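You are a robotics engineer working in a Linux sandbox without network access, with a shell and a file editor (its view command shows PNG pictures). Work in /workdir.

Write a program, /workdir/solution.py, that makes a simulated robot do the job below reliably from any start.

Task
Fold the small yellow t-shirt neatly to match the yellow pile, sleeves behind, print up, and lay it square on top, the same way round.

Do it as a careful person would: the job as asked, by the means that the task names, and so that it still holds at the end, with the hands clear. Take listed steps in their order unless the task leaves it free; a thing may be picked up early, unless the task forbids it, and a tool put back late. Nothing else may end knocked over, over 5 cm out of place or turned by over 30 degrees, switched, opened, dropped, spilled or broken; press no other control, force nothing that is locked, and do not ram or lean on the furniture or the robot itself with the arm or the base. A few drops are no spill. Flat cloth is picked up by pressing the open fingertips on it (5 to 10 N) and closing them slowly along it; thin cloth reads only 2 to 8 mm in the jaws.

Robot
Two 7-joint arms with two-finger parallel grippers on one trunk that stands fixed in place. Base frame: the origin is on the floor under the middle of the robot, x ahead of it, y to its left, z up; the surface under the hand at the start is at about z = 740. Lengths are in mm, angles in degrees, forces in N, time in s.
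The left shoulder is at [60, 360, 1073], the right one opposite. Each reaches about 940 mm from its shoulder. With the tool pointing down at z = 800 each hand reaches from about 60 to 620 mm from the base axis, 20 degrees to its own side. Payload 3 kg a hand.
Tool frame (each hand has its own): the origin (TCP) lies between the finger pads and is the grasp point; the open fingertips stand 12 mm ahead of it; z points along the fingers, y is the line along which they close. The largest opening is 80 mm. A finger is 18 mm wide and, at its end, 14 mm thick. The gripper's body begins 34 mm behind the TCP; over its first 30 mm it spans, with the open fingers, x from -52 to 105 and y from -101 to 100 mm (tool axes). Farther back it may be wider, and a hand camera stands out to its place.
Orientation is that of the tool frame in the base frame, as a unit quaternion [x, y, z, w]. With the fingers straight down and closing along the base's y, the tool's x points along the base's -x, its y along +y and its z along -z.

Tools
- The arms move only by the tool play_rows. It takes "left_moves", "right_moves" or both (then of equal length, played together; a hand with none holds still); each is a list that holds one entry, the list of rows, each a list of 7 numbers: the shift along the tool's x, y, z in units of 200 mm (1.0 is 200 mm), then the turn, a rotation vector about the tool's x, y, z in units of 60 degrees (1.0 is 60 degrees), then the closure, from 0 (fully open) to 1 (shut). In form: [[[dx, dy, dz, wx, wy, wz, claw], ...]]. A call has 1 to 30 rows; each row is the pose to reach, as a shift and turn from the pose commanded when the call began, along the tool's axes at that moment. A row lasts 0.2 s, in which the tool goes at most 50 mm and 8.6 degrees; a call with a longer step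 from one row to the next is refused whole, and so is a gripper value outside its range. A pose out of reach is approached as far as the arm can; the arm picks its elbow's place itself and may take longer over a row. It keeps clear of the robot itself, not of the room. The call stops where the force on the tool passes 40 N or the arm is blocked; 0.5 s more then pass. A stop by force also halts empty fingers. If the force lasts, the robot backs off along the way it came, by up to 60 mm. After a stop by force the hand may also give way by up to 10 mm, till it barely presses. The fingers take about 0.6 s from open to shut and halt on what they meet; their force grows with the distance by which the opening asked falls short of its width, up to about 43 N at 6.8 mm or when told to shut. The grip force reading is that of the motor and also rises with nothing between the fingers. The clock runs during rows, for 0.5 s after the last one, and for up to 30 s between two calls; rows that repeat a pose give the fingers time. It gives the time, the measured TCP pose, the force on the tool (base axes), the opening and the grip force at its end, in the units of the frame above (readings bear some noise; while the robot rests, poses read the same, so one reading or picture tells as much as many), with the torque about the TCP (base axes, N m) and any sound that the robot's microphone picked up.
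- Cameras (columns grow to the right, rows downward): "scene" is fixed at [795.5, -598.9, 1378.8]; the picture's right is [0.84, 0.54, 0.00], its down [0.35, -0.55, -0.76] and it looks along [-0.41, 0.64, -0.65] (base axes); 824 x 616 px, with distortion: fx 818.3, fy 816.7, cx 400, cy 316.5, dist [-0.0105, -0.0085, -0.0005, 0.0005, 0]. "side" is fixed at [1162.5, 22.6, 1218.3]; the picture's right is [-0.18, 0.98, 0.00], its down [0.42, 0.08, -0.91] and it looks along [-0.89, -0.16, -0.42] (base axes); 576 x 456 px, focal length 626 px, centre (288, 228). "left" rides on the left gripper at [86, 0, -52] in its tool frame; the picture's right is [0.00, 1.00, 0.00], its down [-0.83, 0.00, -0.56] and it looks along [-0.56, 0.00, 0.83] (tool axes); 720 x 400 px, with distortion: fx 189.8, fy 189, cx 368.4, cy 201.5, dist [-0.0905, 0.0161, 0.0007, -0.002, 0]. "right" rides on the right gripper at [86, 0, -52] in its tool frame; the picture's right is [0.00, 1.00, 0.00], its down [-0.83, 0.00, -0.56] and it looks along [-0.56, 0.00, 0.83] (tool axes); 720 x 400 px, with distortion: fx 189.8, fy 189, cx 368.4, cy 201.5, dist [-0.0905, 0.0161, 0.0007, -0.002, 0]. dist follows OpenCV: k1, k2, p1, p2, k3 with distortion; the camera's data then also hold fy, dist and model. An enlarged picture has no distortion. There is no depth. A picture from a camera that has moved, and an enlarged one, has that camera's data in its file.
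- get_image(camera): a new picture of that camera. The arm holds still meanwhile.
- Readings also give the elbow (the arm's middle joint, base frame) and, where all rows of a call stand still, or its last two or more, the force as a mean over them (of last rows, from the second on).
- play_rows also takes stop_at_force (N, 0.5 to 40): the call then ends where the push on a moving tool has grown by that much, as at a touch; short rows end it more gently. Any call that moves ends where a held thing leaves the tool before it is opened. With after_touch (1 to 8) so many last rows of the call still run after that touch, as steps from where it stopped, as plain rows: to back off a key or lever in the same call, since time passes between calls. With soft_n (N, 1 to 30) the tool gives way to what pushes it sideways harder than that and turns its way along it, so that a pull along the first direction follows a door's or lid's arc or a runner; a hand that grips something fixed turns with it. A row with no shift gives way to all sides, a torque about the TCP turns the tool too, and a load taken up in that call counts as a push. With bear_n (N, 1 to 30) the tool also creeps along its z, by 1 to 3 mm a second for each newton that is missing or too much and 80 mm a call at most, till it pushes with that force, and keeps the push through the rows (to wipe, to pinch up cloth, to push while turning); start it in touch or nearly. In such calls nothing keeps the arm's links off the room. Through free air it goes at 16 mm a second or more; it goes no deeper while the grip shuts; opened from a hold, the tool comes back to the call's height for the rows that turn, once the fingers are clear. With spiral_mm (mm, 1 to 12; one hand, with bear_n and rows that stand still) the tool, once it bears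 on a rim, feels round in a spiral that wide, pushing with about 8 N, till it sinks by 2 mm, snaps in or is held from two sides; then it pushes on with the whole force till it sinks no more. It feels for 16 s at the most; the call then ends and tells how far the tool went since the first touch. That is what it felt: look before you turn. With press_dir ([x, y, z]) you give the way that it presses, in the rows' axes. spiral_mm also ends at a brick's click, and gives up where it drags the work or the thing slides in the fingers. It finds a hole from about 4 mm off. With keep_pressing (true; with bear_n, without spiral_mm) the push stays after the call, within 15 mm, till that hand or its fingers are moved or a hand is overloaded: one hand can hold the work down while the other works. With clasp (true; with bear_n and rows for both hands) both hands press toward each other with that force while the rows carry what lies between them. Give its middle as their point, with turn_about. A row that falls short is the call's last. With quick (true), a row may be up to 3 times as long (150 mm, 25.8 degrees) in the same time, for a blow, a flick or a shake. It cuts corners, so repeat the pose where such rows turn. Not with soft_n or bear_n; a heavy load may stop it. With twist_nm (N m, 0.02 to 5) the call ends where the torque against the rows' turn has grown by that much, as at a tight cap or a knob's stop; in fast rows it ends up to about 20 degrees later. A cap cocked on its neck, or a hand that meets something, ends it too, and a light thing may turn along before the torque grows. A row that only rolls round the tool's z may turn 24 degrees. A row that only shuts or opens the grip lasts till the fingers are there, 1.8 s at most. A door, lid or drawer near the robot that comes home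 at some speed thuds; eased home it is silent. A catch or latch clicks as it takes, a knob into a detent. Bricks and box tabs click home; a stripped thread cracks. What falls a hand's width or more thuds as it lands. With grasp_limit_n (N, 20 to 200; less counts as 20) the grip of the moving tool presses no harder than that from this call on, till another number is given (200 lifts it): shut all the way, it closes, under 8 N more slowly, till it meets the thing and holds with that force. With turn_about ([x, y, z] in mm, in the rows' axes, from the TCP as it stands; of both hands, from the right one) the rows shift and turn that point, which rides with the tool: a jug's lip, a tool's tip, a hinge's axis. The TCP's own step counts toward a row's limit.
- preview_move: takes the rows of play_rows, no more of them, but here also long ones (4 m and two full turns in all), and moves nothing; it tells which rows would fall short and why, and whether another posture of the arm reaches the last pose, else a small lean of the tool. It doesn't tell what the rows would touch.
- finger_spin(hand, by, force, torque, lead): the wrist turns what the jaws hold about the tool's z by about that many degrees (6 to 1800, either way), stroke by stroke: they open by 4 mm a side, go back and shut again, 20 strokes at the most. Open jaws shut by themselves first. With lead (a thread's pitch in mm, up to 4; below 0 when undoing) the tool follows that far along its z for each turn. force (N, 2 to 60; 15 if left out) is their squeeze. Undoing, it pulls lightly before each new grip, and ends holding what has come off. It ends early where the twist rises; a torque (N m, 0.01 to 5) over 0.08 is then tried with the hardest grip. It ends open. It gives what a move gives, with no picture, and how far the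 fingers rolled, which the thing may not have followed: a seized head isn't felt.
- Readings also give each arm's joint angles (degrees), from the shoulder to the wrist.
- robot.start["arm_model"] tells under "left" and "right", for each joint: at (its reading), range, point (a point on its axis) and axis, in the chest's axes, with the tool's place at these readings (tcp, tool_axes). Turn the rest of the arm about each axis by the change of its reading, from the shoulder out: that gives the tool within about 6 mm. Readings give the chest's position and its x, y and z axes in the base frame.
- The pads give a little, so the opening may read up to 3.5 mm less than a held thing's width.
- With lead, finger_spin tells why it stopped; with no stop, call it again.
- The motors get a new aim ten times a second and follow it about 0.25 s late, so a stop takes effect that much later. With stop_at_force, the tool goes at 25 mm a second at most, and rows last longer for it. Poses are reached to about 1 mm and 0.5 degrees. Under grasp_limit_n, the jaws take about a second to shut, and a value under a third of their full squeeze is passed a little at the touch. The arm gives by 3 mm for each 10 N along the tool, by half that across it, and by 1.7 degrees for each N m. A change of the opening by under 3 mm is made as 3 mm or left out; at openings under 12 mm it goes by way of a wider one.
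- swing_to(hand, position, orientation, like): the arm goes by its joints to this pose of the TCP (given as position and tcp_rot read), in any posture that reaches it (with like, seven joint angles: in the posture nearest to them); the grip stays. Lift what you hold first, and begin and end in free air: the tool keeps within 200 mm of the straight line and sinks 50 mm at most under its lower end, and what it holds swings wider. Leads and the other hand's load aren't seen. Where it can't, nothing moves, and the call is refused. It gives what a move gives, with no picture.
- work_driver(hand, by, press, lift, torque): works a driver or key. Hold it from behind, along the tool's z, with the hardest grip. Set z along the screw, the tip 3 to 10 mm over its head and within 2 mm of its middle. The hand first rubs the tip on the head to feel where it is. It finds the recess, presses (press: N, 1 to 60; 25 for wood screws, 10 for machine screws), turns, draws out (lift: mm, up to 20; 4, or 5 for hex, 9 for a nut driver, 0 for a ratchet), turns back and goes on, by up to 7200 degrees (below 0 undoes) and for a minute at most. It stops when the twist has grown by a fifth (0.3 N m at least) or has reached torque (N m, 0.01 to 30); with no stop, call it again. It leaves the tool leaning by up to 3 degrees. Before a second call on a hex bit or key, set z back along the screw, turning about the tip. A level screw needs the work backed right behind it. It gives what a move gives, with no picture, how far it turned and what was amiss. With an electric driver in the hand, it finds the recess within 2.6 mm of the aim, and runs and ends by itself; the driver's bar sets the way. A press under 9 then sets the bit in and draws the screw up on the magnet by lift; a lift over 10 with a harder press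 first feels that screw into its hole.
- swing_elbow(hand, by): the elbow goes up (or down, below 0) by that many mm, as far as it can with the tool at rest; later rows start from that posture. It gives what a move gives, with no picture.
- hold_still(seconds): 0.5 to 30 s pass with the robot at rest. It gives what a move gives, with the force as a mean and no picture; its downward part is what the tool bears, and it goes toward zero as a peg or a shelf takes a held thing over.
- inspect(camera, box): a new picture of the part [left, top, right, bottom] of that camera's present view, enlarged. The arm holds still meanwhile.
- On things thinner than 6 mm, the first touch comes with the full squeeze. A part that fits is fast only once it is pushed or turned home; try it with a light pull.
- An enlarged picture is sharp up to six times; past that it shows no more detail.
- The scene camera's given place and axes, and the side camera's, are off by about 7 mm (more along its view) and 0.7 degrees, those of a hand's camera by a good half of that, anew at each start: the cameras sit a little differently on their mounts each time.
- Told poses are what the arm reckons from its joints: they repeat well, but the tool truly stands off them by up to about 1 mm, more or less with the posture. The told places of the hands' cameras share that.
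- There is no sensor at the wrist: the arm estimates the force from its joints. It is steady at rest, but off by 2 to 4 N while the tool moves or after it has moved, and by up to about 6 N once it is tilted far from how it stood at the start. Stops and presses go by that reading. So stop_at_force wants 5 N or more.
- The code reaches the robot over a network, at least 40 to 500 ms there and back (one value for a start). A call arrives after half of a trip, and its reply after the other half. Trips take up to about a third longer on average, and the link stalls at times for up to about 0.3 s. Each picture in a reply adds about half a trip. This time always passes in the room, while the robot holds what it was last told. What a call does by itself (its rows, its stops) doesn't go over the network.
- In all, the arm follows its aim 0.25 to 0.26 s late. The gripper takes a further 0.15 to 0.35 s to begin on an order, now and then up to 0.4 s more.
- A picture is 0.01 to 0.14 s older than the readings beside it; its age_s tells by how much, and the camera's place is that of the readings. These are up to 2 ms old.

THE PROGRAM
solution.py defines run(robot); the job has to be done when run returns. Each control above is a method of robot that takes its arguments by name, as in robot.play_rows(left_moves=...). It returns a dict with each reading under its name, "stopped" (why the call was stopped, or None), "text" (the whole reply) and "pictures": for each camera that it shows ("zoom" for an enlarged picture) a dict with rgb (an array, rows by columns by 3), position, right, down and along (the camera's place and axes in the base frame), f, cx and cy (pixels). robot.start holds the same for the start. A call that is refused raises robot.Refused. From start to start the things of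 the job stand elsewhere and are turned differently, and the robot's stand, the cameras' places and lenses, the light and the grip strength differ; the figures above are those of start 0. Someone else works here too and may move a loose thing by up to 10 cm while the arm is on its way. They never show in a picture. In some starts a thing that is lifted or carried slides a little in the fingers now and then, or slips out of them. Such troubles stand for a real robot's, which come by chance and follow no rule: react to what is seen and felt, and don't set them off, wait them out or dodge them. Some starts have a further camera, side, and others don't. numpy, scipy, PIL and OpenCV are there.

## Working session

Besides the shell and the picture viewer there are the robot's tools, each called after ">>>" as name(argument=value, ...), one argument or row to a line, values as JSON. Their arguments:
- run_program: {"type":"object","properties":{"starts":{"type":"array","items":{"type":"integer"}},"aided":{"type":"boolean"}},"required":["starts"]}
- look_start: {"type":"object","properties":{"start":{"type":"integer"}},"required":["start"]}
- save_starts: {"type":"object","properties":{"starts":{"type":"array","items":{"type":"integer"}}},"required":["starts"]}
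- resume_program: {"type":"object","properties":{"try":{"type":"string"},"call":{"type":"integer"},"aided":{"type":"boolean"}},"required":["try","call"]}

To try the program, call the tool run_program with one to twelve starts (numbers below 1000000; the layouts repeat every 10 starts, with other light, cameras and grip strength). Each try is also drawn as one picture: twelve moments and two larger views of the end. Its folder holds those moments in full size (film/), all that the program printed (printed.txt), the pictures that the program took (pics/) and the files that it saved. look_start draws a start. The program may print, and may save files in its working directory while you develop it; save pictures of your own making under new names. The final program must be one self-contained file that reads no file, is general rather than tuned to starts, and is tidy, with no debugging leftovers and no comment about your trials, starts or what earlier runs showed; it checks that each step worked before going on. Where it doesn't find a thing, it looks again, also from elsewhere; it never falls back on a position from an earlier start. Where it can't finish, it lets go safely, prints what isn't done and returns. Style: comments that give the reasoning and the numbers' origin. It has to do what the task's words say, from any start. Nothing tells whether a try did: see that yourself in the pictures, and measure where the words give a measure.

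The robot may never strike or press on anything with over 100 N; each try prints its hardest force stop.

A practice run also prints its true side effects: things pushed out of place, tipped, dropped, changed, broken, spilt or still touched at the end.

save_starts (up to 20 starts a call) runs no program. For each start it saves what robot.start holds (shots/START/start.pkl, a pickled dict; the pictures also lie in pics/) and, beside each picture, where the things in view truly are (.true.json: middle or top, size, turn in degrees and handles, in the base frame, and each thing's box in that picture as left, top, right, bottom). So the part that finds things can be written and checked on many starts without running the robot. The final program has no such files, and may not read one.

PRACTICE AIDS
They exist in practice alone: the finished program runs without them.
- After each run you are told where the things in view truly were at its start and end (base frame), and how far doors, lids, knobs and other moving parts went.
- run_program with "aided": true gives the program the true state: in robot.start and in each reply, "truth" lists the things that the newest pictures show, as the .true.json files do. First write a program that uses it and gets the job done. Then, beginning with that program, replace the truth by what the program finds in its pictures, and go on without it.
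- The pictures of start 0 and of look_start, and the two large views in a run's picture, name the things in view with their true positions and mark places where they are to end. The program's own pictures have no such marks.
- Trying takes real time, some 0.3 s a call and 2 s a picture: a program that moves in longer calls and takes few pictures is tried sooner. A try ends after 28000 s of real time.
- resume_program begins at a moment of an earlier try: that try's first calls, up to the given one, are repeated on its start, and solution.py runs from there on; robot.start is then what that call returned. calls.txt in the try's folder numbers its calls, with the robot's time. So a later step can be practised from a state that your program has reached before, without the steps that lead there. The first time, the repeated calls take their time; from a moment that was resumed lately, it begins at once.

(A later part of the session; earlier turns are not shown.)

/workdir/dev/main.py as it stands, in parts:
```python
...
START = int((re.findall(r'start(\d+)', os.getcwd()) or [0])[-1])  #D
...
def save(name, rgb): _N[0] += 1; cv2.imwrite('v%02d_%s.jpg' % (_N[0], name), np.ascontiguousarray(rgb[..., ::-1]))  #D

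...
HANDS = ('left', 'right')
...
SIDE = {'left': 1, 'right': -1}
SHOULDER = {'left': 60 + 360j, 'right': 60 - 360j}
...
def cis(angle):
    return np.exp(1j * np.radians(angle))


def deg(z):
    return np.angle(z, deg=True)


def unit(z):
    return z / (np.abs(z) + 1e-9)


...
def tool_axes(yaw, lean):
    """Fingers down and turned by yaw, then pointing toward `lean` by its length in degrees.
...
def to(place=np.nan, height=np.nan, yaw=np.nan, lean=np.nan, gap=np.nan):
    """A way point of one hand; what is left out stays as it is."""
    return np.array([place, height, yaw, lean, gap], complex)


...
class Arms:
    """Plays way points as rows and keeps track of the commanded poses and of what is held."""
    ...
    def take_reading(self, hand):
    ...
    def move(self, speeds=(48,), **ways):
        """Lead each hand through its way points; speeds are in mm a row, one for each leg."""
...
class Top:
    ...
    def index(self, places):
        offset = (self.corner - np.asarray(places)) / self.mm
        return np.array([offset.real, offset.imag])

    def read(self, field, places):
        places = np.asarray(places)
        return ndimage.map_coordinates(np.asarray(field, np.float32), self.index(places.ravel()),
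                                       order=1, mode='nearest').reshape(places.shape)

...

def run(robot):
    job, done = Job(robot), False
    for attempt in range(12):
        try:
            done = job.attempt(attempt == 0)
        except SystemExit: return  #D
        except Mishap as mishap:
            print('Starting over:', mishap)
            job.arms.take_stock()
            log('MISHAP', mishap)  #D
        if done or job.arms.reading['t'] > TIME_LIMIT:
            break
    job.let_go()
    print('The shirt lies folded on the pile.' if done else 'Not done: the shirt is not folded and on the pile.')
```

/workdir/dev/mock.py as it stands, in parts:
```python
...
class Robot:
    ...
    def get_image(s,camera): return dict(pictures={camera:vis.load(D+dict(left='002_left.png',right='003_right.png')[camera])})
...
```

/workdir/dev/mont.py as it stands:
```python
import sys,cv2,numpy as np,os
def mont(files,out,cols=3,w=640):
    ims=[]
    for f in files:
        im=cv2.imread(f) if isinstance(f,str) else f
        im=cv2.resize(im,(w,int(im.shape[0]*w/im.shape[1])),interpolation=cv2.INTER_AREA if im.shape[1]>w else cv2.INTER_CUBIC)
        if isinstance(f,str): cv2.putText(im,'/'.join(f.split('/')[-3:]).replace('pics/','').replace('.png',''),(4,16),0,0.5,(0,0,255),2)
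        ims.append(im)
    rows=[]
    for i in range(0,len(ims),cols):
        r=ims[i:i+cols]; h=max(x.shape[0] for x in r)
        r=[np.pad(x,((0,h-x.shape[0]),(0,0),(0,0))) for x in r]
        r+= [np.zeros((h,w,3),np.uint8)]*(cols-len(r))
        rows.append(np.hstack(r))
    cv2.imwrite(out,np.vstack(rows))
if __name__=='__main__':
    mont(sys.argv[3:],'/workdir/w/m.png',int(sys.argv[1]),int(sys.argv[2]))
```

View /workdir/runs/011_start67/film.png

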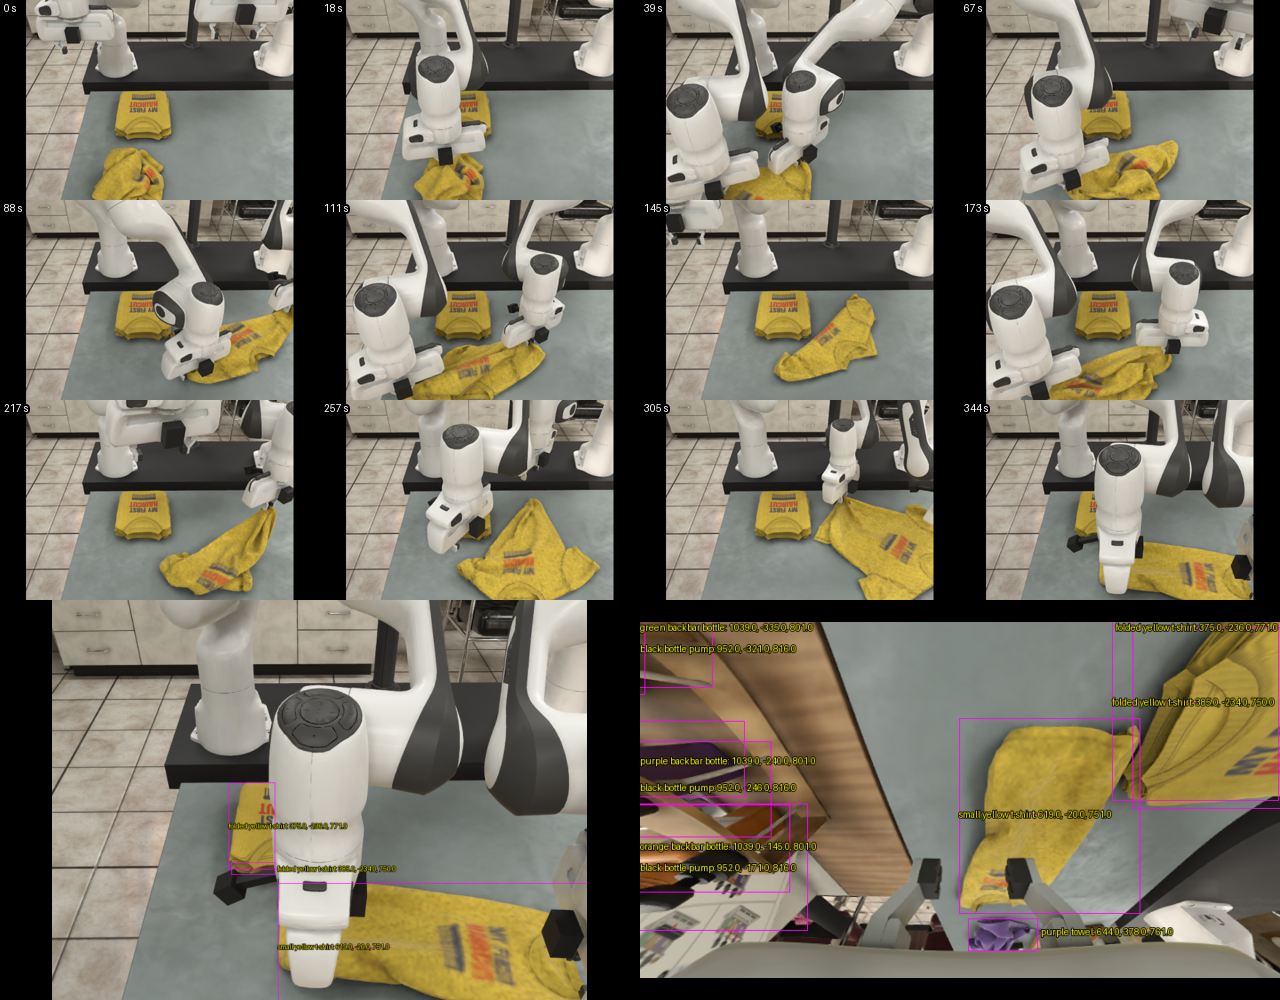

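```bash
cd /workdir; python3 - <<'E'
src=open('dev/main.py').read()
src=src[:src.index('def run(robot):')]
src+='''
def run(robot):
    a=Arms(robot); k=START%100
    def show(tag,h='right'):
        r=a.reading; p=np.array(r[h+'_position']); e=np.array(r[h+'_elbow']); az=unit(complex(*p[:2])-SHOULDER[h])
        print(tag,'t%.1f'%r['t'],'r%.0f az%.0f h%.0f y%.0f'%(abs(complex(*p[:2])-SHOULDER[h]),deg(az),p[2]-740,a.yaw(h)),np.round(r[h+'_joint angles']).astype(int).tolist(),'elbow',np.round((complex(*e[:2])-SHOULDER[h])/az),round(e[2]),file=open('joints.txt','a'))
    P=lambda r,az: SHOULDER['right']+r*cis(az)
    a.move(left=[to(60+360j+430*cis(65),330,60,0)],right=[to(P(430,-60),330,-60,0)])
    if k==0:
        for c in ('scene','side'):
            if c in robot.start['pictures']: save(c,robot.get_image(camera=c)['pictures'][c]['rgb'])
        for c in HANDS: save(c,robot.get_image(camera=c)['pictures'][c]['rgb'])
    show('park')
    cfg={0:('line',430,'fix',0),1:('polar',430,'fix',0),2:('polar',430,'az',0),3:('polar',520,'az',0),4:('line',430,'fix','elbow'),5:('line',430,'fix','swing'),6:('polar',430,'ext',0),7:('polar',520,'ext','elbow'),8:('polar',600,'fix',0)}[k]
    print(cfg,file=open('joints.txt','a'))
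    mode,r0,ym,fix=cfg
    try:
      for cyc in range(2):
        for (ra,aa,ha),(rb,ab,hb) in (((r0,-60,330),(640,60,160)),((640,60,160),(r0,-60,330))):
            for s in (.33,.67,1):
                ways=[]
                for q in (s-.22,s-.11,s):
                    pl=P(ra,aa)+(P(rb,ab)-P(ra,aa))*q if mode=='line' else P(ra+(rb-ra)*q,aa+(ab-aa)*q)
                    az=deg(pl-SHOULDER['right'])
                    yaw={'fix':0,'az':az,'ext':az+(180 if ab>0 else -95)*np.sin(np.pi*q*.5+ (0 if ab>0 else np.pi*.0))*(1 if ab>0 else np.cos(np.pi*q*.5)*2)}[ym]
                    ways.append(to(pl,ha+(hb-ha)*q,yaw,0))
                a.move(right=ways); show(' ')
            if fix=='elbow':
                a.reading=robot.swing_elbow(hand='right',by=200); show('swing_elbow'); print([l for l in a.reading['text'].split('\\n') if not l.startswith(('left_', 'right_', 'chest', 't:'))],file=open('joints.txt','a'))
            if fix=='swing' and ab<0:
                a.reading=robot.swing_to(hand='right',position=a.reading['right_position'],orientation=a.reading['right_tcp_rot'],like=[ab,-20,0,140,0,60,0]); show('swing_to'); print([l for l in a.reading['text'].split('\\n') if not l.startswith(('left_', 'right_', 'chest', 't:'))],file=open('joints.txt','a'))
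    except (Mishap, robot.Refused) as m: show('MISHAP '+str(m))
'''
open('solution.py','w').write(src)
E
python3 -c "import ast;ast.parse(open('/workdir/solution.py').read())"
```

```text
(no output)
```

>>> run_program(
  starts=[100,101,102,103,104,105,106,107,108],
)

```text
start 100: the program ran to its end; ended at 38 s after 17 calls; force stops 0; side effects: none; picture: runs/012_start100/film.png
truly, at the start (base frame, mm): small yellow t-shirt middle [663.0, -218.0, 770.0], its own corners (two of the hem, then the upper outer ends) [[629.0, -236.0, 747.0], [657.0, -236.0, 741.0], [725.0, -300.0, 741.0], [628.0, -120.0, 741.0]], the middle of its top edge [704.0, -190.0, 741.0], 21% lying open; folded yellow t-shirt middle [382.0, -171.0, 771.0], turned -86.0 degrees; folded yellow t-shirt middle [394.0, -165.0, 750.0], turned -88.0 degrees
truly, at the end (base frame, mm): small yellow t-shirt middle [663.0, -218.0, 770.0], its own corners (two of the hem, then the upper outer ends) [[629.0, -236.0, 747.0], [657.0, -236.0, 741.0], [725.0, -300.0, 741.0], [628.0, -120.0, 741.0]], the middle of its top edge [704.0, -190.0, 741.0], 21% lying open; green cuticle gel bottle middle [295.0, 788.0, 777.0], turned -85.0 degrees; pink base coat bottle middle [340.0, 854.0, 777.0], turned -87.0 degrees; blue primer bottle middle [385.0, 788.0, 777.0], turned -96.0 degrees; red color coat bottle middle [430.0, 854.0, 777.0], turned -93.0 degrees; bamboo towel tray middle [380.0, 620.0, 751.0], turned -90.0 degrees; white top coat bottle middle [475.0, 788.0, 777.0], turned -86.0 degrees

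start 101: the program ran to its end; ended at 42 s after 13 calls; force stops 0; side effects: none; picture: runs/012_start101/film.png
truly, at the start (base frame, mm): small yellow t-shirt middle [699.0, -44.0, 770.0], its own corners (two of the hem, then the upper outer ends) [[665.0, -61.0, 747.0], [692.0, -62.0, 741.0], [760.0, -127.0, 741.0], [666.0, 55.0, 741.0]], the middle of its top edge [740.0, -16.0, 741.0], 21% lying open; folded yellow t-shirt middle [388.0, -41.0, 771.0], turned -93.0 degrees; folded yellow t-shirt middle [398.0, -41.0, 750.0], turned -96.0 degrees; black bottle pump middle [952.0, 29.0, 816.0], turned 0.0 degrees; black bottle pump middle [952.0, -46.0, 816.0], turned 0.0 degrees
truly, at the end (base frame, mm): small yellow t-shirt middle [699.0, -44.0, 770.0], its own corners (two of the hem, then the upper outer ends) [[665.0, -61.0, 747.0], [692.0, -62.0, 741.0], [760.0, -127.0, 741.0], [666.0, 55.0, 741.0]], the middle of its top edge [740.0, -16.0, 741.0], 21% lying open; bamboo towel tray middle [380.0, 720.0, 751.0], turned -90.0 degrees; white top coat bottle middle [475.0, 888.0, 777.0], turned -86.0 degrees

start 102: the program ran to its end; ended at 38 s after 13 calls; force stops 0; side effects: none; picture: runs/012_start102/film.png
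truly, at the start (base frame, mm): small yellow t-shirt middle [692.0, -65.0, 770.0], its own corners (two of the hem, then the upper outer ends) [[654.0, -68.0, 747.0], [679.0, -80.0, 741.0], [716.0, -166.0, 741.0], [700.0, 38.0, 741.0]], the middle of its top edge [741.0, -56.0, 741.0], 21% lying open; folded yellow t-shirt middle [371.0, 6.0, 771.0], turned -95.0 degrees; folded yellow t-shirt middle [381.0, 4.0, 750.0], turned -98.0 degrees; black bottle pump middle [952.0, 79.0, 816.0], turned 0.0 degrees
truly, at the end (base frame, mm): small yellow t-shirt middle [692.0, -65.0, 770.0], its own corners (two of the hem, then the upper outer ends) [[654.0, -68.0, 747.0], [679.0, -80.0, 741.0], [716.0, -166.0, 741.0], [700.0, 38.0, 741.0]], the middle of its top edge [741.0, -56.0, 741.0], 21% lying open; bamboo towel tray middle [380.0, 770.0, 751.0], turned -90.0 degrees; green cuticle gel bottle middle [295.0, 938.0, 777.0], turned -85.0 degrees; blue primer bottle middle [385.0, 938.0, 777.0], turned -96.0 degrees; pink base coat bottle middle [340.0, 1004.0, 777.0], turned -87.0 degrees; white top coat bottle middle [475.0, 938.0, 777.0], turned -86.0 degrees; red color coat bottle middle [430.0, 1004.0, 777.0], turned -93.0 degrees

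start 103: the program ran to its end; ended at 40 s after 13 calls; force stops 0; side effects: none; picture: runs/012_start103/film.png
truly, at the start (base frame, mm): small yellow t-shirt middle [719.0, 203.0, 771.0], its own corners (two of the hem, then the upper outer ends) [[683.0, 192.0, 747.0], [709.0, 186.0, 741.0], [763.0, 109.0, 741.0], [707.0, 306.0, 741.0]], the middle of its top edge [765.0, 221.0, 741.0], 22% lying open; folded yellow t-shirt middle [423.0, 229.0, 771.0], turned -94.0 degrees; folded yellow t-shirt middle [433.0, 228.0, 750.0], turned -97.0 degrees
truly, at the end (base frame, mm): small yellow t-shirt middle [719.0, 203.0, 771.0], its own corners (two of the hem, then the upper outer ends) [[683.0, 192.0, 747.0], [709.0, 186.0, 741.0], [763.0, 109.0, 741.0], [707.0, 306.0, 741.0]], the middle of its top edge [765.0, 221.0, 741.0], 22% lying open; bamboo towel tray middle [430.0, 970.0, 751.0], turned -90.0 degrees

start 104: the program ran to its end; ended at 42 s after 17 calls; force stops 0; side effects: none; picture: runs/012_start104/film.png
truly, at the start (base frame, mm): small yellow t-shirt middle [662.0, 45.0, 770.0], its own corners (two of the hem, then the upper outer ends) [[624.0, 40.0, 747.0], [650.0, 30.0, 741.0], [691.0, -54.0, 741.0], [665.0, 149.0, 741.0]], the middle of its top edge [710.0, 56.0, 741.0], 21% lying open; folded yellow t-shirt middle [388.0, 2.0, 771.0], turned -94.0 degrees; folded yellow t-shirt middle [398.0, 2.0, 750.0], turned -96.0 degrees
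truly, at the end (base frame, mm): small yellow t-shirt middle [662.0, 45.0, 770.0], its own corners (two of the hem, then the upper outer ends) [[624.0, 40.0, 747.0], [650.0, 30.0, 741.0], [691.0, -54.0, 741.0], [665.0, 149.0, 741.0]], the middle of its top edge [710.0, 56.0, 741.0], 21% lying open; bamboo towel tray middle [380.0, 770.0, 751.0], turned -90.0 degrees; blue primer bottle middle [385.0, 938.0, 777.0], turned -96.0 degrees; white top coat bottle middle [475.0, 938.0, 777.0], turned -86.0 degrees; red color coat bottle middle [430.0, 1004.0, 777.0], turned -93.0 degrees

start 105: the program ran to its end; ended at 36 s after 15 calls; force stops 0; side effects: none; picture: runs/012_start105/film.png
truly, at the start (base frame, mm): small yellow t-shirt middle [731.0, -117.0, 770.0], its own corners (two of the hem, then the upper outer ends) [[697.0, -134.0, 747.0], [724.0, -135.0, 741.0], [792.0, -200.0, 741.0], [698.0, -18.0, 741.0]], the middle of its top edge [772.0, -89.0, 741.0], 22% lying open; folded yellow t-shirt middle [430.0, -63.0, 771.0], turned -84.0 degrees; folded yellow t-shirt middle [441.0, -54.0, 750.0], turned -86.0 degrees
truly, at the end (base frame, mm): small yellow t-shirt middle [731.0, -117.0, 770.0], its own corners (two of the hem, then the upper outer ends) [[697.0, -134.0, 747.0], [724.0, -135.0, 741.0], [792.0, -200.0, 741.0], [698.0, -18.0, 741.0]], the middle of its top edge [772.0, -89.0, 741.0], 22% lying open; green cuticle gel bottle middle [345.0, 888.0, 777.0], turned -85.0 degrees; bamboo towel tray middle [430.0, 720.0, 751.0], turned -90.0 degrees; blue primer bottle middle [435.0, 888.0, 777.0], turned -96.0 degrees; pink base coat bottle middle [390.0, 954.0, 777.0], turned -87.0 degrees; red color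 coat bottle middle [480.0, 954.0, 777.0], turned -93.0 degrees; white top coat bottle middle [525.0, 888.0, 777.0], turned -86.0 degrees

start 106: the program ran to its end; ended at 40 s after 11 calls; force stops 0; side effects: none; picture: runs/012_start106/film.png
truly, at the start (base frame, mm): small yellow t-shirt middle [721.0, -224.0, 770.0], its own corners (two of the hem, then the upper outer ends) [[689.0, -203.0, 747.0], [702.0, -227.0, 741.0], [679.0, -318.0, 741.0], [790.0, -146.0, 741.0]], the middle of its top edge [765.0, -246.0, 741.0], 22% lying open; folded yellow t-shirt middle [472.0, -56.0, 771.0], turned -139.0 degrees; folded yellow t-shirt middle [478.0, -64.0, 750.0], turned -142.0 degrees
truly, at the end (base frame, mm): small yellow t-shirt middle [721.0, -224.0, 770.0], its own corners (two of the hem, then the upper outer ends) [[689.0, -203.0, 747.0], [702.0, -227.0, 741.0], [679.0, -318.0, 741.0], [790.0, -146.0, 741.0]], the middle of its top edge [765.0, -246.0, 741.0], 22% lying open; folded yellow t-shirt middle [472.0, -56.0, 771.0], turned -139.0 degrees; folded yellow t-shirt middle [478.0, -64.0, 750.0], turned -142.0 degrees

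start 107: the program ran to its end; ended at 67 s after 19 calls; force stops 0; side effects: none; picture: runs/012_start107/film.png
truly, at the start (base frame, mm): small yellow t-shirt middle [659.0, -272.0, 770.0], its own corners (two of the hem, then the upper outer ends) [[629.0, -295.0, 747.0], [656.0, -291.0, 741.0], [735.0, -342.0, 741.0], [609.0, -181.0, 741.0]], the middle of its top edge [695.0, -237.0, 741.0], 21% lying open; folded yellow t-shirt middle [375.0, -236.0, 771.0], turned -91.0 degrees; folded yellow t-shirt middle [385.0, -234.0, 750.0], turned -93.0 degrees
truly, at the end (base frame, mm): small yellow t-shirt middle [659.0, -272.0, 770.0], its own corners (two of the hem, then the upper outer ends) [[629.0, -295.0, 747.0], [656.0, -291.0, 741.0], [735.0, -342.0, 741.0], [609.0, -181.0, 741.0]], the middle of its top edge [695.0, -237.0, 741.0], 21% lying open; blue primer bottle middle [385.0, 688.0, 777.0], turned -96.0 degrees; red color coat bottle middle [430.0, 754.0, 777.0], turned -93.0 degrees; white top coat bottle middle [475.0, 688.0, 777.0], turned -86.0 degrees; bamboo towel tray middle [380.0, 520.0, 751.0], turned -90.0 degrees

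start 108: the program ran to its end; ended at 36 s after 13 calls; force stops 0; side effects: none; picture: runs/012_start108/film.png
truly, at the start (base frame, mm): small yellow t-shirt middle [678.0, 49.0, 770.0], its own corners (two of the hem, then the upper outer ends) [[640.0, 46.0, 747.0], [665.0, 35.0, 741.0], [702.0, -51.0, 741.0], [686.0, 153.0, 741.0]], the middle of its top edge [727.0, 59.0, 741.0], 21% lying open; folded yellow t-shirt middle [359.0, 22.0, 771.0], turned -87.0 degrees; folded yellow t-shirt middle [369.0, 27.0, 750.0], turned -90.0 degrees
truly, at the end (base frame, mm): small yellow t-shirt middle [678.0, 49.0, 770.0], its own corners (two of the hem, then the upper outer ends) [[640.0, 46.0, 747.0], [665.0, 35.0, 741.0], [702.0, -51.0, 741.0], [686.0, 153.0, 741.0]], the middle of its top edge [727.0, 59.0, 741.0], 21% lying open; bamboo towel tray middle [380.0, 820.0, 751.0], turned -90.0 degrees; blue primer bottle middle [385.0, 988.0, 777.0], turned -96.0 degrees
```

```bash
cd /workdir; for s in 100 101 102 104 105 106 107 108; do echo == $s; cut -c1-220 runs/012_start$s/joints.txt; done; python3 dev/mont.py 2 640 runs/012_start100/v0*.jpg
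```

```text
== 100
park t4.1 r430 az-60 h330 y-60 [-34, -22, -24, 140, -10, 61, 8] elbow (-30-53j) 1394
('line', 430, 'fix', 0)
  t9.3 r258 az-15 h273 y0 [-11, -54, -5, 172, -5, 63, -11] elbow (-208-22j) 1323
  t11.9 r377 az41 h216 y0 [13, -21, 30, 157, 15, 43, 30] elbow (-24+58j) 1393
  t14.5 r639 az60 h159 y0 [30, 32, 33, 106, -23, 49, 74] elbow (219-75j) 1303
  t17.1 r378 az41 h215 y0 [11, -22, 32, 158, 17, 42, 28] elbow (-24+64j) 1392
  t19.7 r258 az-15 h274 y0 [-11, -54, -4, 172, -3, 63, -12] elbow (-208-18j) 1324
  t22.3 r430 az-60 h330 y0 [-23, -24, -34, 140, -15, 62, -48] elbow (-26-77j) 1389
  t24.9 r258 az-15 h274 y0 [-12, -54, -4, 172, -4, 63, -12] elbow (-209-18j) 1324
  t27.5 r377 az41 h216 y0 [12, -22, 31, 157, 16, 43, 29] elbow (-24+61j) 1393
  t30.1 r640 az60 h160 y0 [28, 33, 36, 106, -25, 50, 76] elbow (219-81j) 1301
  t32.8 r378 az41 h216 y0 [9, -22, 34, 157, 19, 43, 27] elbow (-24+70j) 1391
  t35.4 r258 az-15 h274 y0 [-14, -54, -2, 172, -2, 63, -14] elbow (-209-9j) 1324
  t38.0 r431 az-60 h330 y0 [-26, -24, -32, 140, -14, 62, -49] elbow (-27-71j) 1391
== 101
park t3.8 r430 az-60 h330 y-60 [-31, -23, -27, 140, -12, 61, 10] elbow (-30-60j) 1393
('polar', 430, 'fix', 0)
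  t8.0 r499 az-20 h274 y0 [-3, -4, -17, 133, -2, 52, -19] elbow (58-7j) 1394
  t10.6 r570 az20 h216 y0 [18, 12, 3, 122, -1, 47, 21] elbow (144-2j) 1366
  t14.1 r641 az60 h160 y0 [49, 28, 12, 106, -8, 46, 65] elbow (219-25j) 1314
  t17.5 r571 az20 h216 y0 [19, 12, 2, 121, 0, 47, 21] elbow (145-2j) 1365
  t20.7 r499 az-20 h274 y0 [-4, -4, -16, 133, -2, 52, -19] elbow (59-7j) 1394
  t23.9 r430 az-60 h330 y0 [-21, -25, -36, 140, -16, 62, -47] elbow (-28-83j) 1387
  t27.2 r499 az-21 h274 y0 [-3, -5, -18, 133, -2, 52, -19] elbow (58-7j) 1394
  t29.6 r570 az20 h216 y0 [18, 12, 2, 121, -1, 47, 21] elbow (145-3j) 1366
  t32.3 r640 az60 h160 y0 [48, 28, 13, 107, -9, 46, 66] elbow (219-27j) 1314
  t35.8 r571 az20 h216 y0 [17, 12, 3, 121, -1, 47, 21] elbow (146-3j) 1365
  t39.0 r498 az-20 h274 y0 [-5, -5, -15, 133, -1, 52, -19] elbow (58-6j) 1394
  t41.5 r429 az-60 h330 y0 [-22, -25, -36, 140, -16, 62, -47] elbow (-29-84j) 1387
== 102
park t3.7 r430 az-60 h330 y-60 [-29, -23, -29, 140, -13, 61, 10] elbow (-28-65j) 1392
('polar', 430, 'az', 0)
  t6.3 r499 az-20 h274 y-20 [-6, -4, -14, 132, -1, 52, 1] elbow (60-6j) 1394
  t9.7 r570 az20 h216 y20 [14, 12, 6, 121, -2, 47, 1] elbow (146-7j) 1365
  t13.3 r640 az60 h160 y60 [42, 29, 20, 106, -13, 47, 8] elbow (218-43j) 1312
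  t16.1 r571 az20 h217 y20 [15, 12, 5, 121, -1, 47, 1] elbow (146-6j) 1365
  t18.8 r499 az-20 h274 y-20 [-6, -4, -14, 132, -1, 52, 1] elbow (60-6j) 1394
  t21.4 r430 az-60 h330 y-60 [-29, -23, -29, 140, -13, 61, 10] elbow (-30-64j) 1392
  t24.1 r500 az-20 h274 y-20 [-7, -4, -14, 132, -1, 52, 1] elbow (60-5j) 1394
  t26.8 r570 az20 h216 y20 [14, 12, 7, 121, -2, 47, 2] elbow (147-7j) 1365
  t29.6 r640 az60 h159 y60 [42, 29, 19, 106, -13, 47, 8] elbow (219-41j) 1311
  t32.5 r571 az20 h217 y20 [15, 12, 5, 121, -1, 47, 0] elbow (146-5j) 1365
  t35.1 r500 az-20 h274 y-20 [-6, -4, -14, 132, -1, 52, 0] elbow (59-6j) 1394
  t37.7 r430 az-60 h331 y-60 [-29, -23, -29, 140, -12, 61, 10] elbow (-29-65j) 1392
== 104
park t3.5 r429 az-60 h330 y-60 [-30, -23, -28, 140, -12, 61, 10] elbow (-31-62j) 1392
('line', 430, 'fix', 'elbow')
  t7.0 r258 az-15 h273 y0 [-8, -55, -8, 172, -8, 63, -9] elbow (-207-38j) 1322
  t9.5 r378 az41 h216 y0 [17, -20, 25, 157, 13, 42, 32] elbow (-23+50j) 1395
  t12.1 r640 az60 h159 y0 [33, 32, 30, 106, -20, 49, 73] elbow (219-66j) 1305
swing_elbow t13.3 r640 az60 h160 y0 [40, 29, 21, 106, -14, 47, 69] elbow (220-46j) 1311
['right hand out of reach, approached as far as the arm can: row 1']
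  t15.8 r379 az41 h215 y0 [26, -19, 16, 158, 8, 41, 35] elbow (-23+30j) 1397
  t18.3 r258 az-15 h273 y0 [-1, -56, -15, 172, -14, 64, -3] elbow (-206-74j) 1315
  t21.1 r430 az-60 h330 y0 [-8, -31, -48, 139, -24, 65, -40] elbow (-21-127j) 1373
swing_elbow t22.9 r430 az-60 h330 y0 [-51, -20, -9, 140, -3, 60, -57] elbow (-32-17j) 1398
['right hand out of reach, approached as far as the arm can: row 1']
  t25.5 r257 az-15 h273 y0 [-30, -56, 16, 172, 15, 64, -27] elbow (-206+78j) 1314
  t28.1 r378 az41 h216 y0 [-14, -33, 59, 156, 38, 50, 14] elbow (-20+152j) 1361
  t30.7 r640 az60 h159 y0 [-73, -43, 126, 104, 42, 56, 35] elbow (219+139j) 1272
swing_elbow t32.3 r640 az60 h160 y0 [-98, -30, 156, 106, 16, 47, 50] elbow (219+53j) 1309
['right hand out of reach, approached as far as the arm can: row 1']
  t35.0 r378 az41 h216 y0 [-96, 26, 134, 157, -26, 45, 60] elbow (-22-100j) 1383
  t37.5 r257 az-15 h274 y0 [-144, 78, 130, 168, -48, 86, 27] elbow (-137-272j) 1190
  t40.2 r430 az-60 h330 y0 [-150, 77, 116, 134, -62, 99, -11] elbow (72-301j) 1178
swing_elbow t41.8 r430 az-60 h330 y0 [-162, 56, 117, 136, -49, 81, -21] elbow (21-251j) 1281
['right hand out of reach, approached as far as the arm can: row 1']
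== 105
park t3.4 r430 az-60 h330 y-60 [-32, -22, -27, 140, -11, 61, 9] elbow (-29-58j) 1393
('line', 430, 'fix', 'swing')
  t6.8 r258 az-15 h274 y0 [-9, -55, -6, 172, -6, 63, -10] elbow (-208-30j) 1323
  t9.3 r378 az41 h216 y0 [15, -21, 28, 157, 14, 42, 31] elbow (-23+54j) 1394
  t11.8 r639 az60 h160 y0 [31, 32, 32, 106, -22, 49, 74] elbow (219-71j) 1304
  t14.2 r378 az41 h216 y0 [15, -21, 28, 158, 15, 42, 30] elbow (-24+55j) 1394
  t16.6 r258 az-15 h274 y0 [-10, -55, -6, 172, -5, 63, -11] elbow (-209-27j) 1323
  t19.1 r430 az-60 h330 y0 [-21, -25, -36, 140, -16, 62, -47] elbow (-26-84j) 1387
swing_to t20.0 r430 az-60 h330 y0 [-21, -25, -36, 140, -17, 62, -46] elbow (-28-84j) 1387
[]
  t22.4 r258 az-15 h274 y0 [-10, -54, -5, 172, -5, 63, -11] elbow (-208-24j) 1323
  t24.9 r379 az41 h217 y0 [14, -21, 29, 157, 15, 43, 30] elbow (-23+57j) 1394
  t27.3 r640 az60 h161 y0 [30, 32, 33, 105, -23, 49, 74] elbow (220-74j) 1303
  t29.8 r379 az41 h217 y0 [13, -21, 29, 157, 16, 42, 30] elbow (-24+58j) 1394
  t32.2 r258 az-15 h275 y0 [-11, -55, -5, 172, -4, 63, -12] elbow (-209-23j) 1323
  t34.7 r429 az-60 h330 y0 [-22, -25, -35, 140, -16, 62, -47] elbow (-28-81j) 1388
swing_to t35.6 r429 az-60 h330 y0 [-21, -25, -36, 140, -17, 62, -46] elbow (-28-85j) 1387
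[]
== 106
park t4.0 r430 az-60 h330 y-60 [-35, -22, -24, 140, -10, 61, 8] elbow (-29-50j) 1394
('polar', 430, 'ext', 0)
  t8.3 r499 az-20 h274 y69 [-3, -4, -17, 132, -2, 52, -88] elbow (59-7j) 1394
  t12.0 r571 az20 h216 y177 [15, 12, 5, 121, -1, 47, -156] elbow (146-5j) 1365
  t14.9 r640 az60 h160 y240 [39, 30, 23, 106, -16, 47, -170] elbow (219-49j) 1310
  t24.4 r571 az20 h216 y-61 [58, 15, -39, 121, 13, 48, 73] elbow (146+47j) 1361
  t27.1 r499 az-20 h273 y-102 [42, -9, -61, 133, -10, 52, 89] elbow (59-43j) 1391
  t29.5 r430 az-60 h330 y-60 [12, -48, -62, 137, -42, 75, 34] elbow (5-219j) 1315
  t33.9 r499 az-20 h274 y69 [71, -52, -80, 128, -54, 75, -51] elbow (89-239j) 1277
  t37.5 r571 az20 h216 y177 [128, -63, -92, 116, -66, 77, -116] elbow (163-245j) 1216
MISHAP the right arm fell short t40.0 r618 az49 h176 y226 [164, -81, -89, 106, -82, 88, -137] elbow (207-248j) 1122
== 107
park t4.6 r430 az-60 h330 y-60 [-36, -22, -22, 140, -9, 61, 7] elbow (-29-47j) 1395
('polar', 520, 'ext', 'elbow')
  t9.9 r560 az-20 h274 y69 [-12, 6, -8, 120, 1, 54, -90] elbow (113+4j) 1379
  t13.9 r599 az20 h216 y177 [5, 17, 17, 115, -6, 49, -152] elbow (168-23j) 1352
  t18.1 r639 az60 h160 y240 [30, 32, 32, 106, -22, 48, -166] elbow (219-73j) 1305
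swing_elbow t19.5 r640 az60 h159 y240 [39, 30, 23, 107, -15, 47, -170] elbow (219-49j) 1310
['right hand out of reach, approached as far as the arm can: row 1']
  t29.5 r600 az20 h216 y-61 [55, 20, -37, 114, 16, 50, 71] elbow (170+58j) 1346
  t32.5 r559 az-20 h273 y-102 [36, 10, -58, 120, 11, 55, 74] elbow (113+43j) 1376
  t35.3 r520 az-60 h330 y-60 [17, -17, -73, 124, -18, 63, 14] elbow (62-85j) 1382
swing_elbow t36.7 r520 az-60 h330 y-60 [13, -14, -69, 124, -14, 62, 11] elbow (60-67j) 1387
['right hand out of reach, approached as far as the arm can: row 1']
  t41.2 r560 az-20 h273 y69 [37, 11, -59, 120, 11, 55, -97] elbow (114+46j) 1375
  t45.1 r600 az20 h215 y177 [47, 18, -28, 114, 11, 50, -164] elbow (169+41j) 1349
  t48.5 r640 az60 h159 y240 [65, 28, -6, 106, 4, 46, -182] elbow (219+12j) 1314
swing_elbow t49.7 r640 az60 h159 y240 [65, 28, -6, 107, 4, 46, -182] elbow (219+12j) 1315
['right hand out of reach, approached as far as the arm can: row 1']
  t59.6 r600 az20 h216 y-61 [81, 37, -68, 112, 41, 59, 56] elbow (173+150j) 1305
  t62.5 r559 az-20 h274 y-102 [56, 34, -84, 118, 38, 64, 55] elbow (124+156j) 1332
  t65.2 r520 az-60 h330 y-60 [46, 15, -110, 124, 16, 62, -12] elbow (60+73j) 1386
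swing_elbow t66.7 r520 az-60 h330 y-60 [54, 11, -117, 124, 11, 61, -8] elbow (59+50j) 1390
['right hand out of reach, approached as far as the arm can: row 1']
== 108
park t3.2 r429 az-60 h330 y-60 [-28, -23, -30, 140, -13, 61, 10] elbow (-29-66j) 1392
('polar', 600, 'fix', 0)
  t6.6 r614 az-20 h274 y0 [-2, 15, -20, 108, 5, 58, -24] elbow (158+23j) 1358
  t9.4 r627 az20 h216 y0 [27, 21, -7, 108, 3, 51, 19] elbow (189+11j) 1340
  t12.3 r641 az60 h160 y0 [57, 28, 3, 106, -2, 46, 62] elbow (220-6j) 1315
  t15.3 r627 az20 h216 y0 [26, 21, -6, 108, 3, 51, 18] elbow (188+9j) 1340
  t17.9 r613 az-20 h274 y0 [0, 15, -22, 108, 7, 58, -25] elbow (157+25j) 1358
  t20.3 r600 az-60 h330 y0 [-26, 11, -36, 107, 7, 64, -65] elbow (131+29j) 1371
  t22.7 r613 az-20 h274 y0 [-2, 15, -19, 108, 5, 58, -24] elbow (157+22j) 1358
  t25.5 r628 az20 h216 y0 [27, 21, -7, 108, 3, 51, 19] elbow (189+11j) 1339
  t28.5 r640 az60 h160 y0 [58, 28, 2, 107, -2, 46, 61] elbow (219-5j) 1315
  t31.5 r626 az20 h216 y0 [26, 21, -6, 108, 3, 51, 18] elbow (188+10j) 1340
  t34.1 r613 az-20 h274 y0 [-3, 15, -19, 108, 6, 58, -24] elbow (157+21j) 1358
  t36.5 r599 az-60 h330 y0 [-29, 11, -33, 107, 6, 64, -64] elbow (131+26j) 1371
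```

View /workdir/w/m.png

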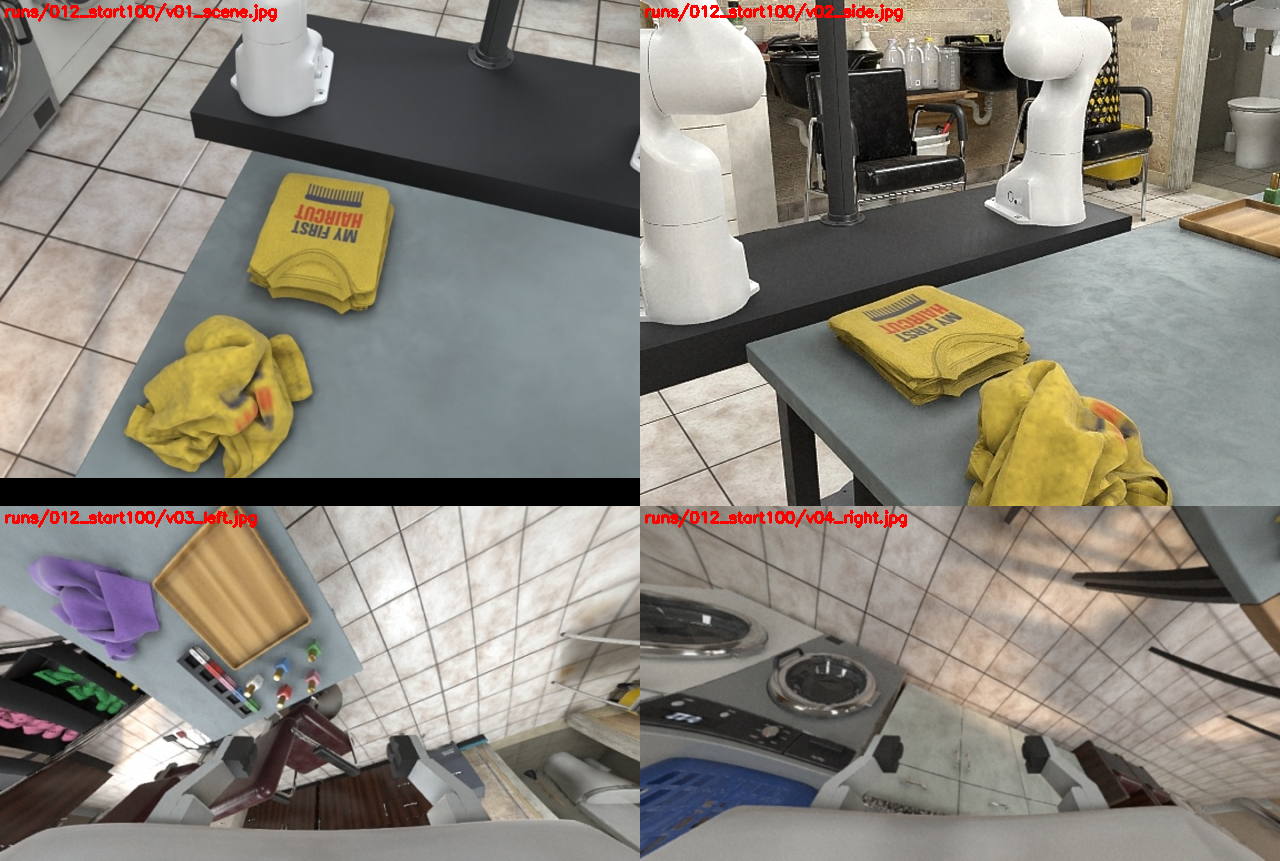

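```bash
cd /workdir; python3 - <<'E'
src=open('dev/main.py').read()
src=src[:src.index('def run(robot):')]
src+='''
def run(robot):
    a=Arms(robot); k=START%100
    h=HANDS[k%2]; S=-SIDE[h]
    def show(tag):
        r=a.reading; p=np.array(r[h+'_position']); e=np.array(r[h+'_elbow']); az=unit(complex(*p[:2])-SHOULDER[h])
        print(tag,'t%.1f'%r['t'],'r%.0f az%.0f h%.0f y%.0f'%(abs(complex(*p[:2])-SHOULDER[h]),deg(az),p[2]-740,a.yaw(h)),np.round(r[h+'_joint angles']).astype(int).tolist(),'elbow',np.round((complex(*e[:2])-SHOULDER[h])/az),round(e[2]),file=open('joints.txt','a'))
    P=lambda r,az: SHOULDER[h]+r*cis(az*S)
    def swing(r,az,ht,yaw):
        pl=P(r,az)
        try:
            a.reading=robot.swing_to(hand=h,position=[pl.real,pl.imag,740+ht],orientation=[float(v) for v in Rotation.from_matrix(tool_axes(yaw*S,0j)).as_quat()],like=[az,-20,0,140,0,60,az-yaw])
            a.pose[h][2]=yaw*S; a.take_reading(h); show('swing_to'); print([l for l in a.reading['text'].split('\\n') if not l.startswith(('left_', 'right_', 'chest', 't:'))],file=open('joints.txt','a'))
        except robot.Refused as e: print('REFUSED',e,file=open('joints.txt','a'))
    a.move(left=[to(60+360j+430*cis(65),330,60,0)],right=[to(60-360j+430*cis(-60),330,-60,0)])
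    show('park')
    try:
        if k<2:
            swing(450,-55,330,-55)
            a.move(**{h:[to(P(500,-20),270,70*S),to(P(570,20),220,170*S),to(P(640,60),160,230*S)]}); show(' ')
            swing(450,-55,330,-55)
        elif k<4:
            a.move(**{h:[to(P(500,-20),270,70*S),to(P(570,20),220,170*S),to(P(640,60),160,230*S)]}); show(' ')
            a.move(**{h:[to(P(570,20),220,-60*S),to(P(500,-20),270,-100*S),to(P(430,-60),330,-60*S)]}); show(' ')
            swing(460,-52,330,-55)
        else:
            a.move(**{h:[to(P(500,-20),270,70*S),to(P(570,20),220,170*S),to(P(640,60),160,230*S)]}); show(' ')
            a.move(**{h:[to(P(570,20),220,-60*S),to(P(500,-20),270,-100*S),to(P(430,-60),330,-60*S)]}); show(' ')
            a.move(**{h:[to(P(500,-20),270,70*S),to(P(570,20),220,170*S)]}); show(' ')
            swing(460,-52,330,-55)
    except (Mishap, robot.Refused) as m: show('MISHAP '+str(m))
'''
open('solution.py','w').write(src)
E
python3 -c "import ast;ast.parse(open('/workdir/solution.py').read())"
```

```text
(no output)
```

>>> run_program(
  starts=[100,103,104],
)

```text
start 100: the program ran to its end; ended at 20 s after 5 calls; force stops 0; side effects: none; picture: runs/013_start100/film.png
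truly, at the start (base frame, mm): small yellow t-shirt middle [663.0, -218.0, 770.0], its own corners (two of the hem, then the upper outer ends) [[629.0, -236.0, 747.0], [657.0, -236.0, 741.0], [725.0, -300.0, 741.0], [628.0, -120.0, 741.0]], the middle of its top edge [704.0, -190.0, 741.0], 21% lying open; folded yellow t-shirt middle [382.0, -171.0, 771.0], turned -86.0 degrees; folded yellow t-shirt middle [394.0, -165.0, 750.0], turned -88.0 degrees
truly, at the end (base frame, mm): small yellow t-shirt middle [663.0, -218.0, 770.0], its own corners (two of the hem, then the upper outer ends) [[629.0, -236.0, 747.0], [657.0, -236.0, 741.0], [725.0, -300.0, 741.0], [628.0, -120.0, 741.0]], the middle of its top edge [704.0, -190.0, 741.0], 21% lying open; green cuticle gel bottle middle [295.0, 788.0, 777.0], turned -85.0 degrees; blue primer bottle middle [385.0, 788.0, 777.0], turned -96.0 degrees; pink base coat bottle middle [340.0, 854.0, 777.0], turned -87.0 degrees; white top coat bottle middle [475.0, 788.0, 777.0], turned -86.0 degrees; red color coat bottle middle [430.0, 854.0, 777.0], turned -93.0 degrees; bamboo towel tray middle [380.0, 620.0, 751.0], turned -90.0 degrees; black bottle holder middle [570.0, 752.0, 751.0], turned -90.0 degrees

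start 103: the program ran to its end; ended at 27 s after 6 calls; force stops 0; side effects: none; picture: runs/013_start103/film.png
truly, at the start (base frame, mm): small yellow t-shirt middle [719.0, 203.0, 771.0], its own corners (two of the hem, then the upper outer ends) [[683.0, 192.0, 747.0], [709.0, 186.0, 741.0], [763.0, 109.0, 741.0], [707.0, 306.0, 741.0]], the middle of its top edge [765.0, 221.0, 741.0], 22% lying open; folded yellow t-shirt middle [423.0, 229.0, 771.0], turned -94.0 degrees; folded yellow t-shirt middle [433.0, 228.0, 750.0], turned -97.0 degrees
truly, at the end (base frame, mm): small yellow t-shirt middle [719.0, 203.0, 771.0], its own corners (two of the hem, then the upper outer ends) [[683.0, 192.0, 747.0], [709.0, 186.0, 741.0], [763.0, 109.0, 741.0], [707.0, 306.0, 741.0]], the middle of its top edge [765.0, 221.0, 741.0], 22% lying open; bamboo towel tray middle [430.0, 970.0, 751.0], turned -90.0 degrees

start 104: the program ran to its end; ended at 40 s after 7 calls; force stops 0; side effects: none; picture: runs/013_start104/film.png
truly, at the start (base frame, mm): small yellow t-shirt middle [662.0, 45.0, 770.0], its own corners (two of the hem, then the upper outer ends) [[624.0, 40.0, 747.0], [650.0, 30.0, 741.0], [691.0, -54.0, 741.0], [665.0, 149.0, 741.0]], the middle of its top edge [710.0, 56.0, 741.0], 21% lying open; folded yellow t-shirt middle [388.0, 2.0, 771.0], turned -94.0 degrees; folded yellow t-shirt middle [398.0, 2.0, 750.0], turned -96.0 degrees
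truly, at the end (base frame, mm): small yellow t-shirt middle [662.0, 45.0, 770.0], its own corners (two of the hem, then the upper outer ends) [[624.0, 40.0, 747.0], [650.0, 30.0, 741.0], [691.0, -54.0, 741.0], [665.0, 149.0, 741.0]], the middle of its top edge [710.0, 56.0, 741.0], 21% lying open; bamboo towel tray middle [380.0, 770.0, 751.0], turned -90.0 degrees; blue primer bottle middle [385.0, 938.0, 777.0], turned -96.0 degrees; white top coat bottle middle [475.0, 938.0, 777.0], turned -86.0 degrees; red color coat bottle middle [430.0, 1004.0, 777.0], turned -93.0 degrees; black bottle holder middle [570.0, 902.0, 751.0], turned -90.0 degrees; purple towel middle [644.0, 628.0, 761.0], its own corners [[745.0, 706.0, 746.0], [661.0, 623.0, 742.0], [703.0, 537.0, 743.0], [509.0, 644.0, 743.0]], 29% lying open
```

```bash
cd /workdir; for s in 100 103 104; do echo == $s; cut -c1-260 runs/013_start$s/joints.txt; done
```

```text
== 100
park t4.0 r430 az65 h330 y60 [-8, -34, -52, 139, -28, 66, 18] elbow (-17+146j) 1364
swing_to t6.5 r450 az55 h330 y55 [-55, -16, 0, 137, 0, 60, 0] elbow (-11-0j) 1399
[]
  t15.7 r641 az-60 h161 y-230 [24, 35, 40, 105, -29, 51, -152] elbow (219+94j) 1296
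swing_to t20.2 r450 az55 h330 y55 [-55, -16, 0, 137, 0, 60, 0] elbow (-11-0j) 1399
[]
== 103
park t3.6 r429 az-60 h329 y-60 [-22, -25, -36, 140, -16, 62, 13] elbow (-27-83j) 1388
  t12.6 r640 az60 h160 y230 [58, 28, 2, 107, -2, 46, -169] elbow (219-4j) 1315
  t24.5 r430 az-60 h330 y-60 [17, -54, -63, 136, -48, 80, 38] elbow (18-247j) 1287
swing_to t27.3 r460 az-52 h330 y-55 [-55, -15, 2, 135, 1, 60, 2] elbow (-0+4j) 1400
[]
== 104
park t3.5 r430 az65 h330 y60 [-27, -25, -36, 140, -16, 62, 8] elbow (-27+82j) 1388
  t12.9 r640 az-60 h160 y-230 [53, 28, 8, 106, -5, 46, -167] elbow (219+16j) 1315
  t25.6 r431 az60 h330 y60 [15, -51, -63, 136, -45, 78, 36] elbow (13+234j) 1301
  t33.1 r570 az-20 h220 y-170 [127, -64, -90, 116, -67, 78, -110] elbow (162+247j) 1212
swing_to t39.9 r460 az52 h330 y55 [-54, -15, 2, 135, 1, 60, 2] elbow (-2-3j) 1400
[]
```

```bash
cd /workdir; ls runs/011_start{60,70,67,61,69,77}/v*{diag,flat,flap,strip}.jpg 2>/dev/null; python3 dev/mont.py 4 400 $(ls runs/011_start{60,70}/v*{flat,flap,strip}.jpg | sort) $(ls runs/011_start{67,61,69,77}/v*flat.jpg 2>/dev/null)
```

```text
runs/011_start60/v06_diag.jpg
runs/011_start60/v07_flat.jpg
runs/011_start60/v08_flat.jpg
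runs/011_start60/v09_flat.jpg
runs/011_start60/v10_flap.jpg
runs/011_start60/v11_strip.jpg
runs/011_start60/v20_diag.jpg
runs/011_start61/v06_diag.jpg
runs/011_start61/v07_flat.jpg
runs/011_start67/v10_diag.jpg
runs/011_start67/v16_diag.jpg
runs/011_start67/v17_flat.jpg
runs/011_start67/v18_flat.jpg
runs/011_start69/v07_diag.jpg
runs/011_start70/v07_diag.jpg
runs/011_start70/v08_flat.jpg
runs/011_start70/v09_flat.jpg
runs/011_start70/v10_flat.jpg
runs/011_start70/v11_flat.jpg
runs/011_start70/v12_flap.jpg
runs/011_start70/v13_strip.jpg
runs/011_start77/v08_diag.jpg
```

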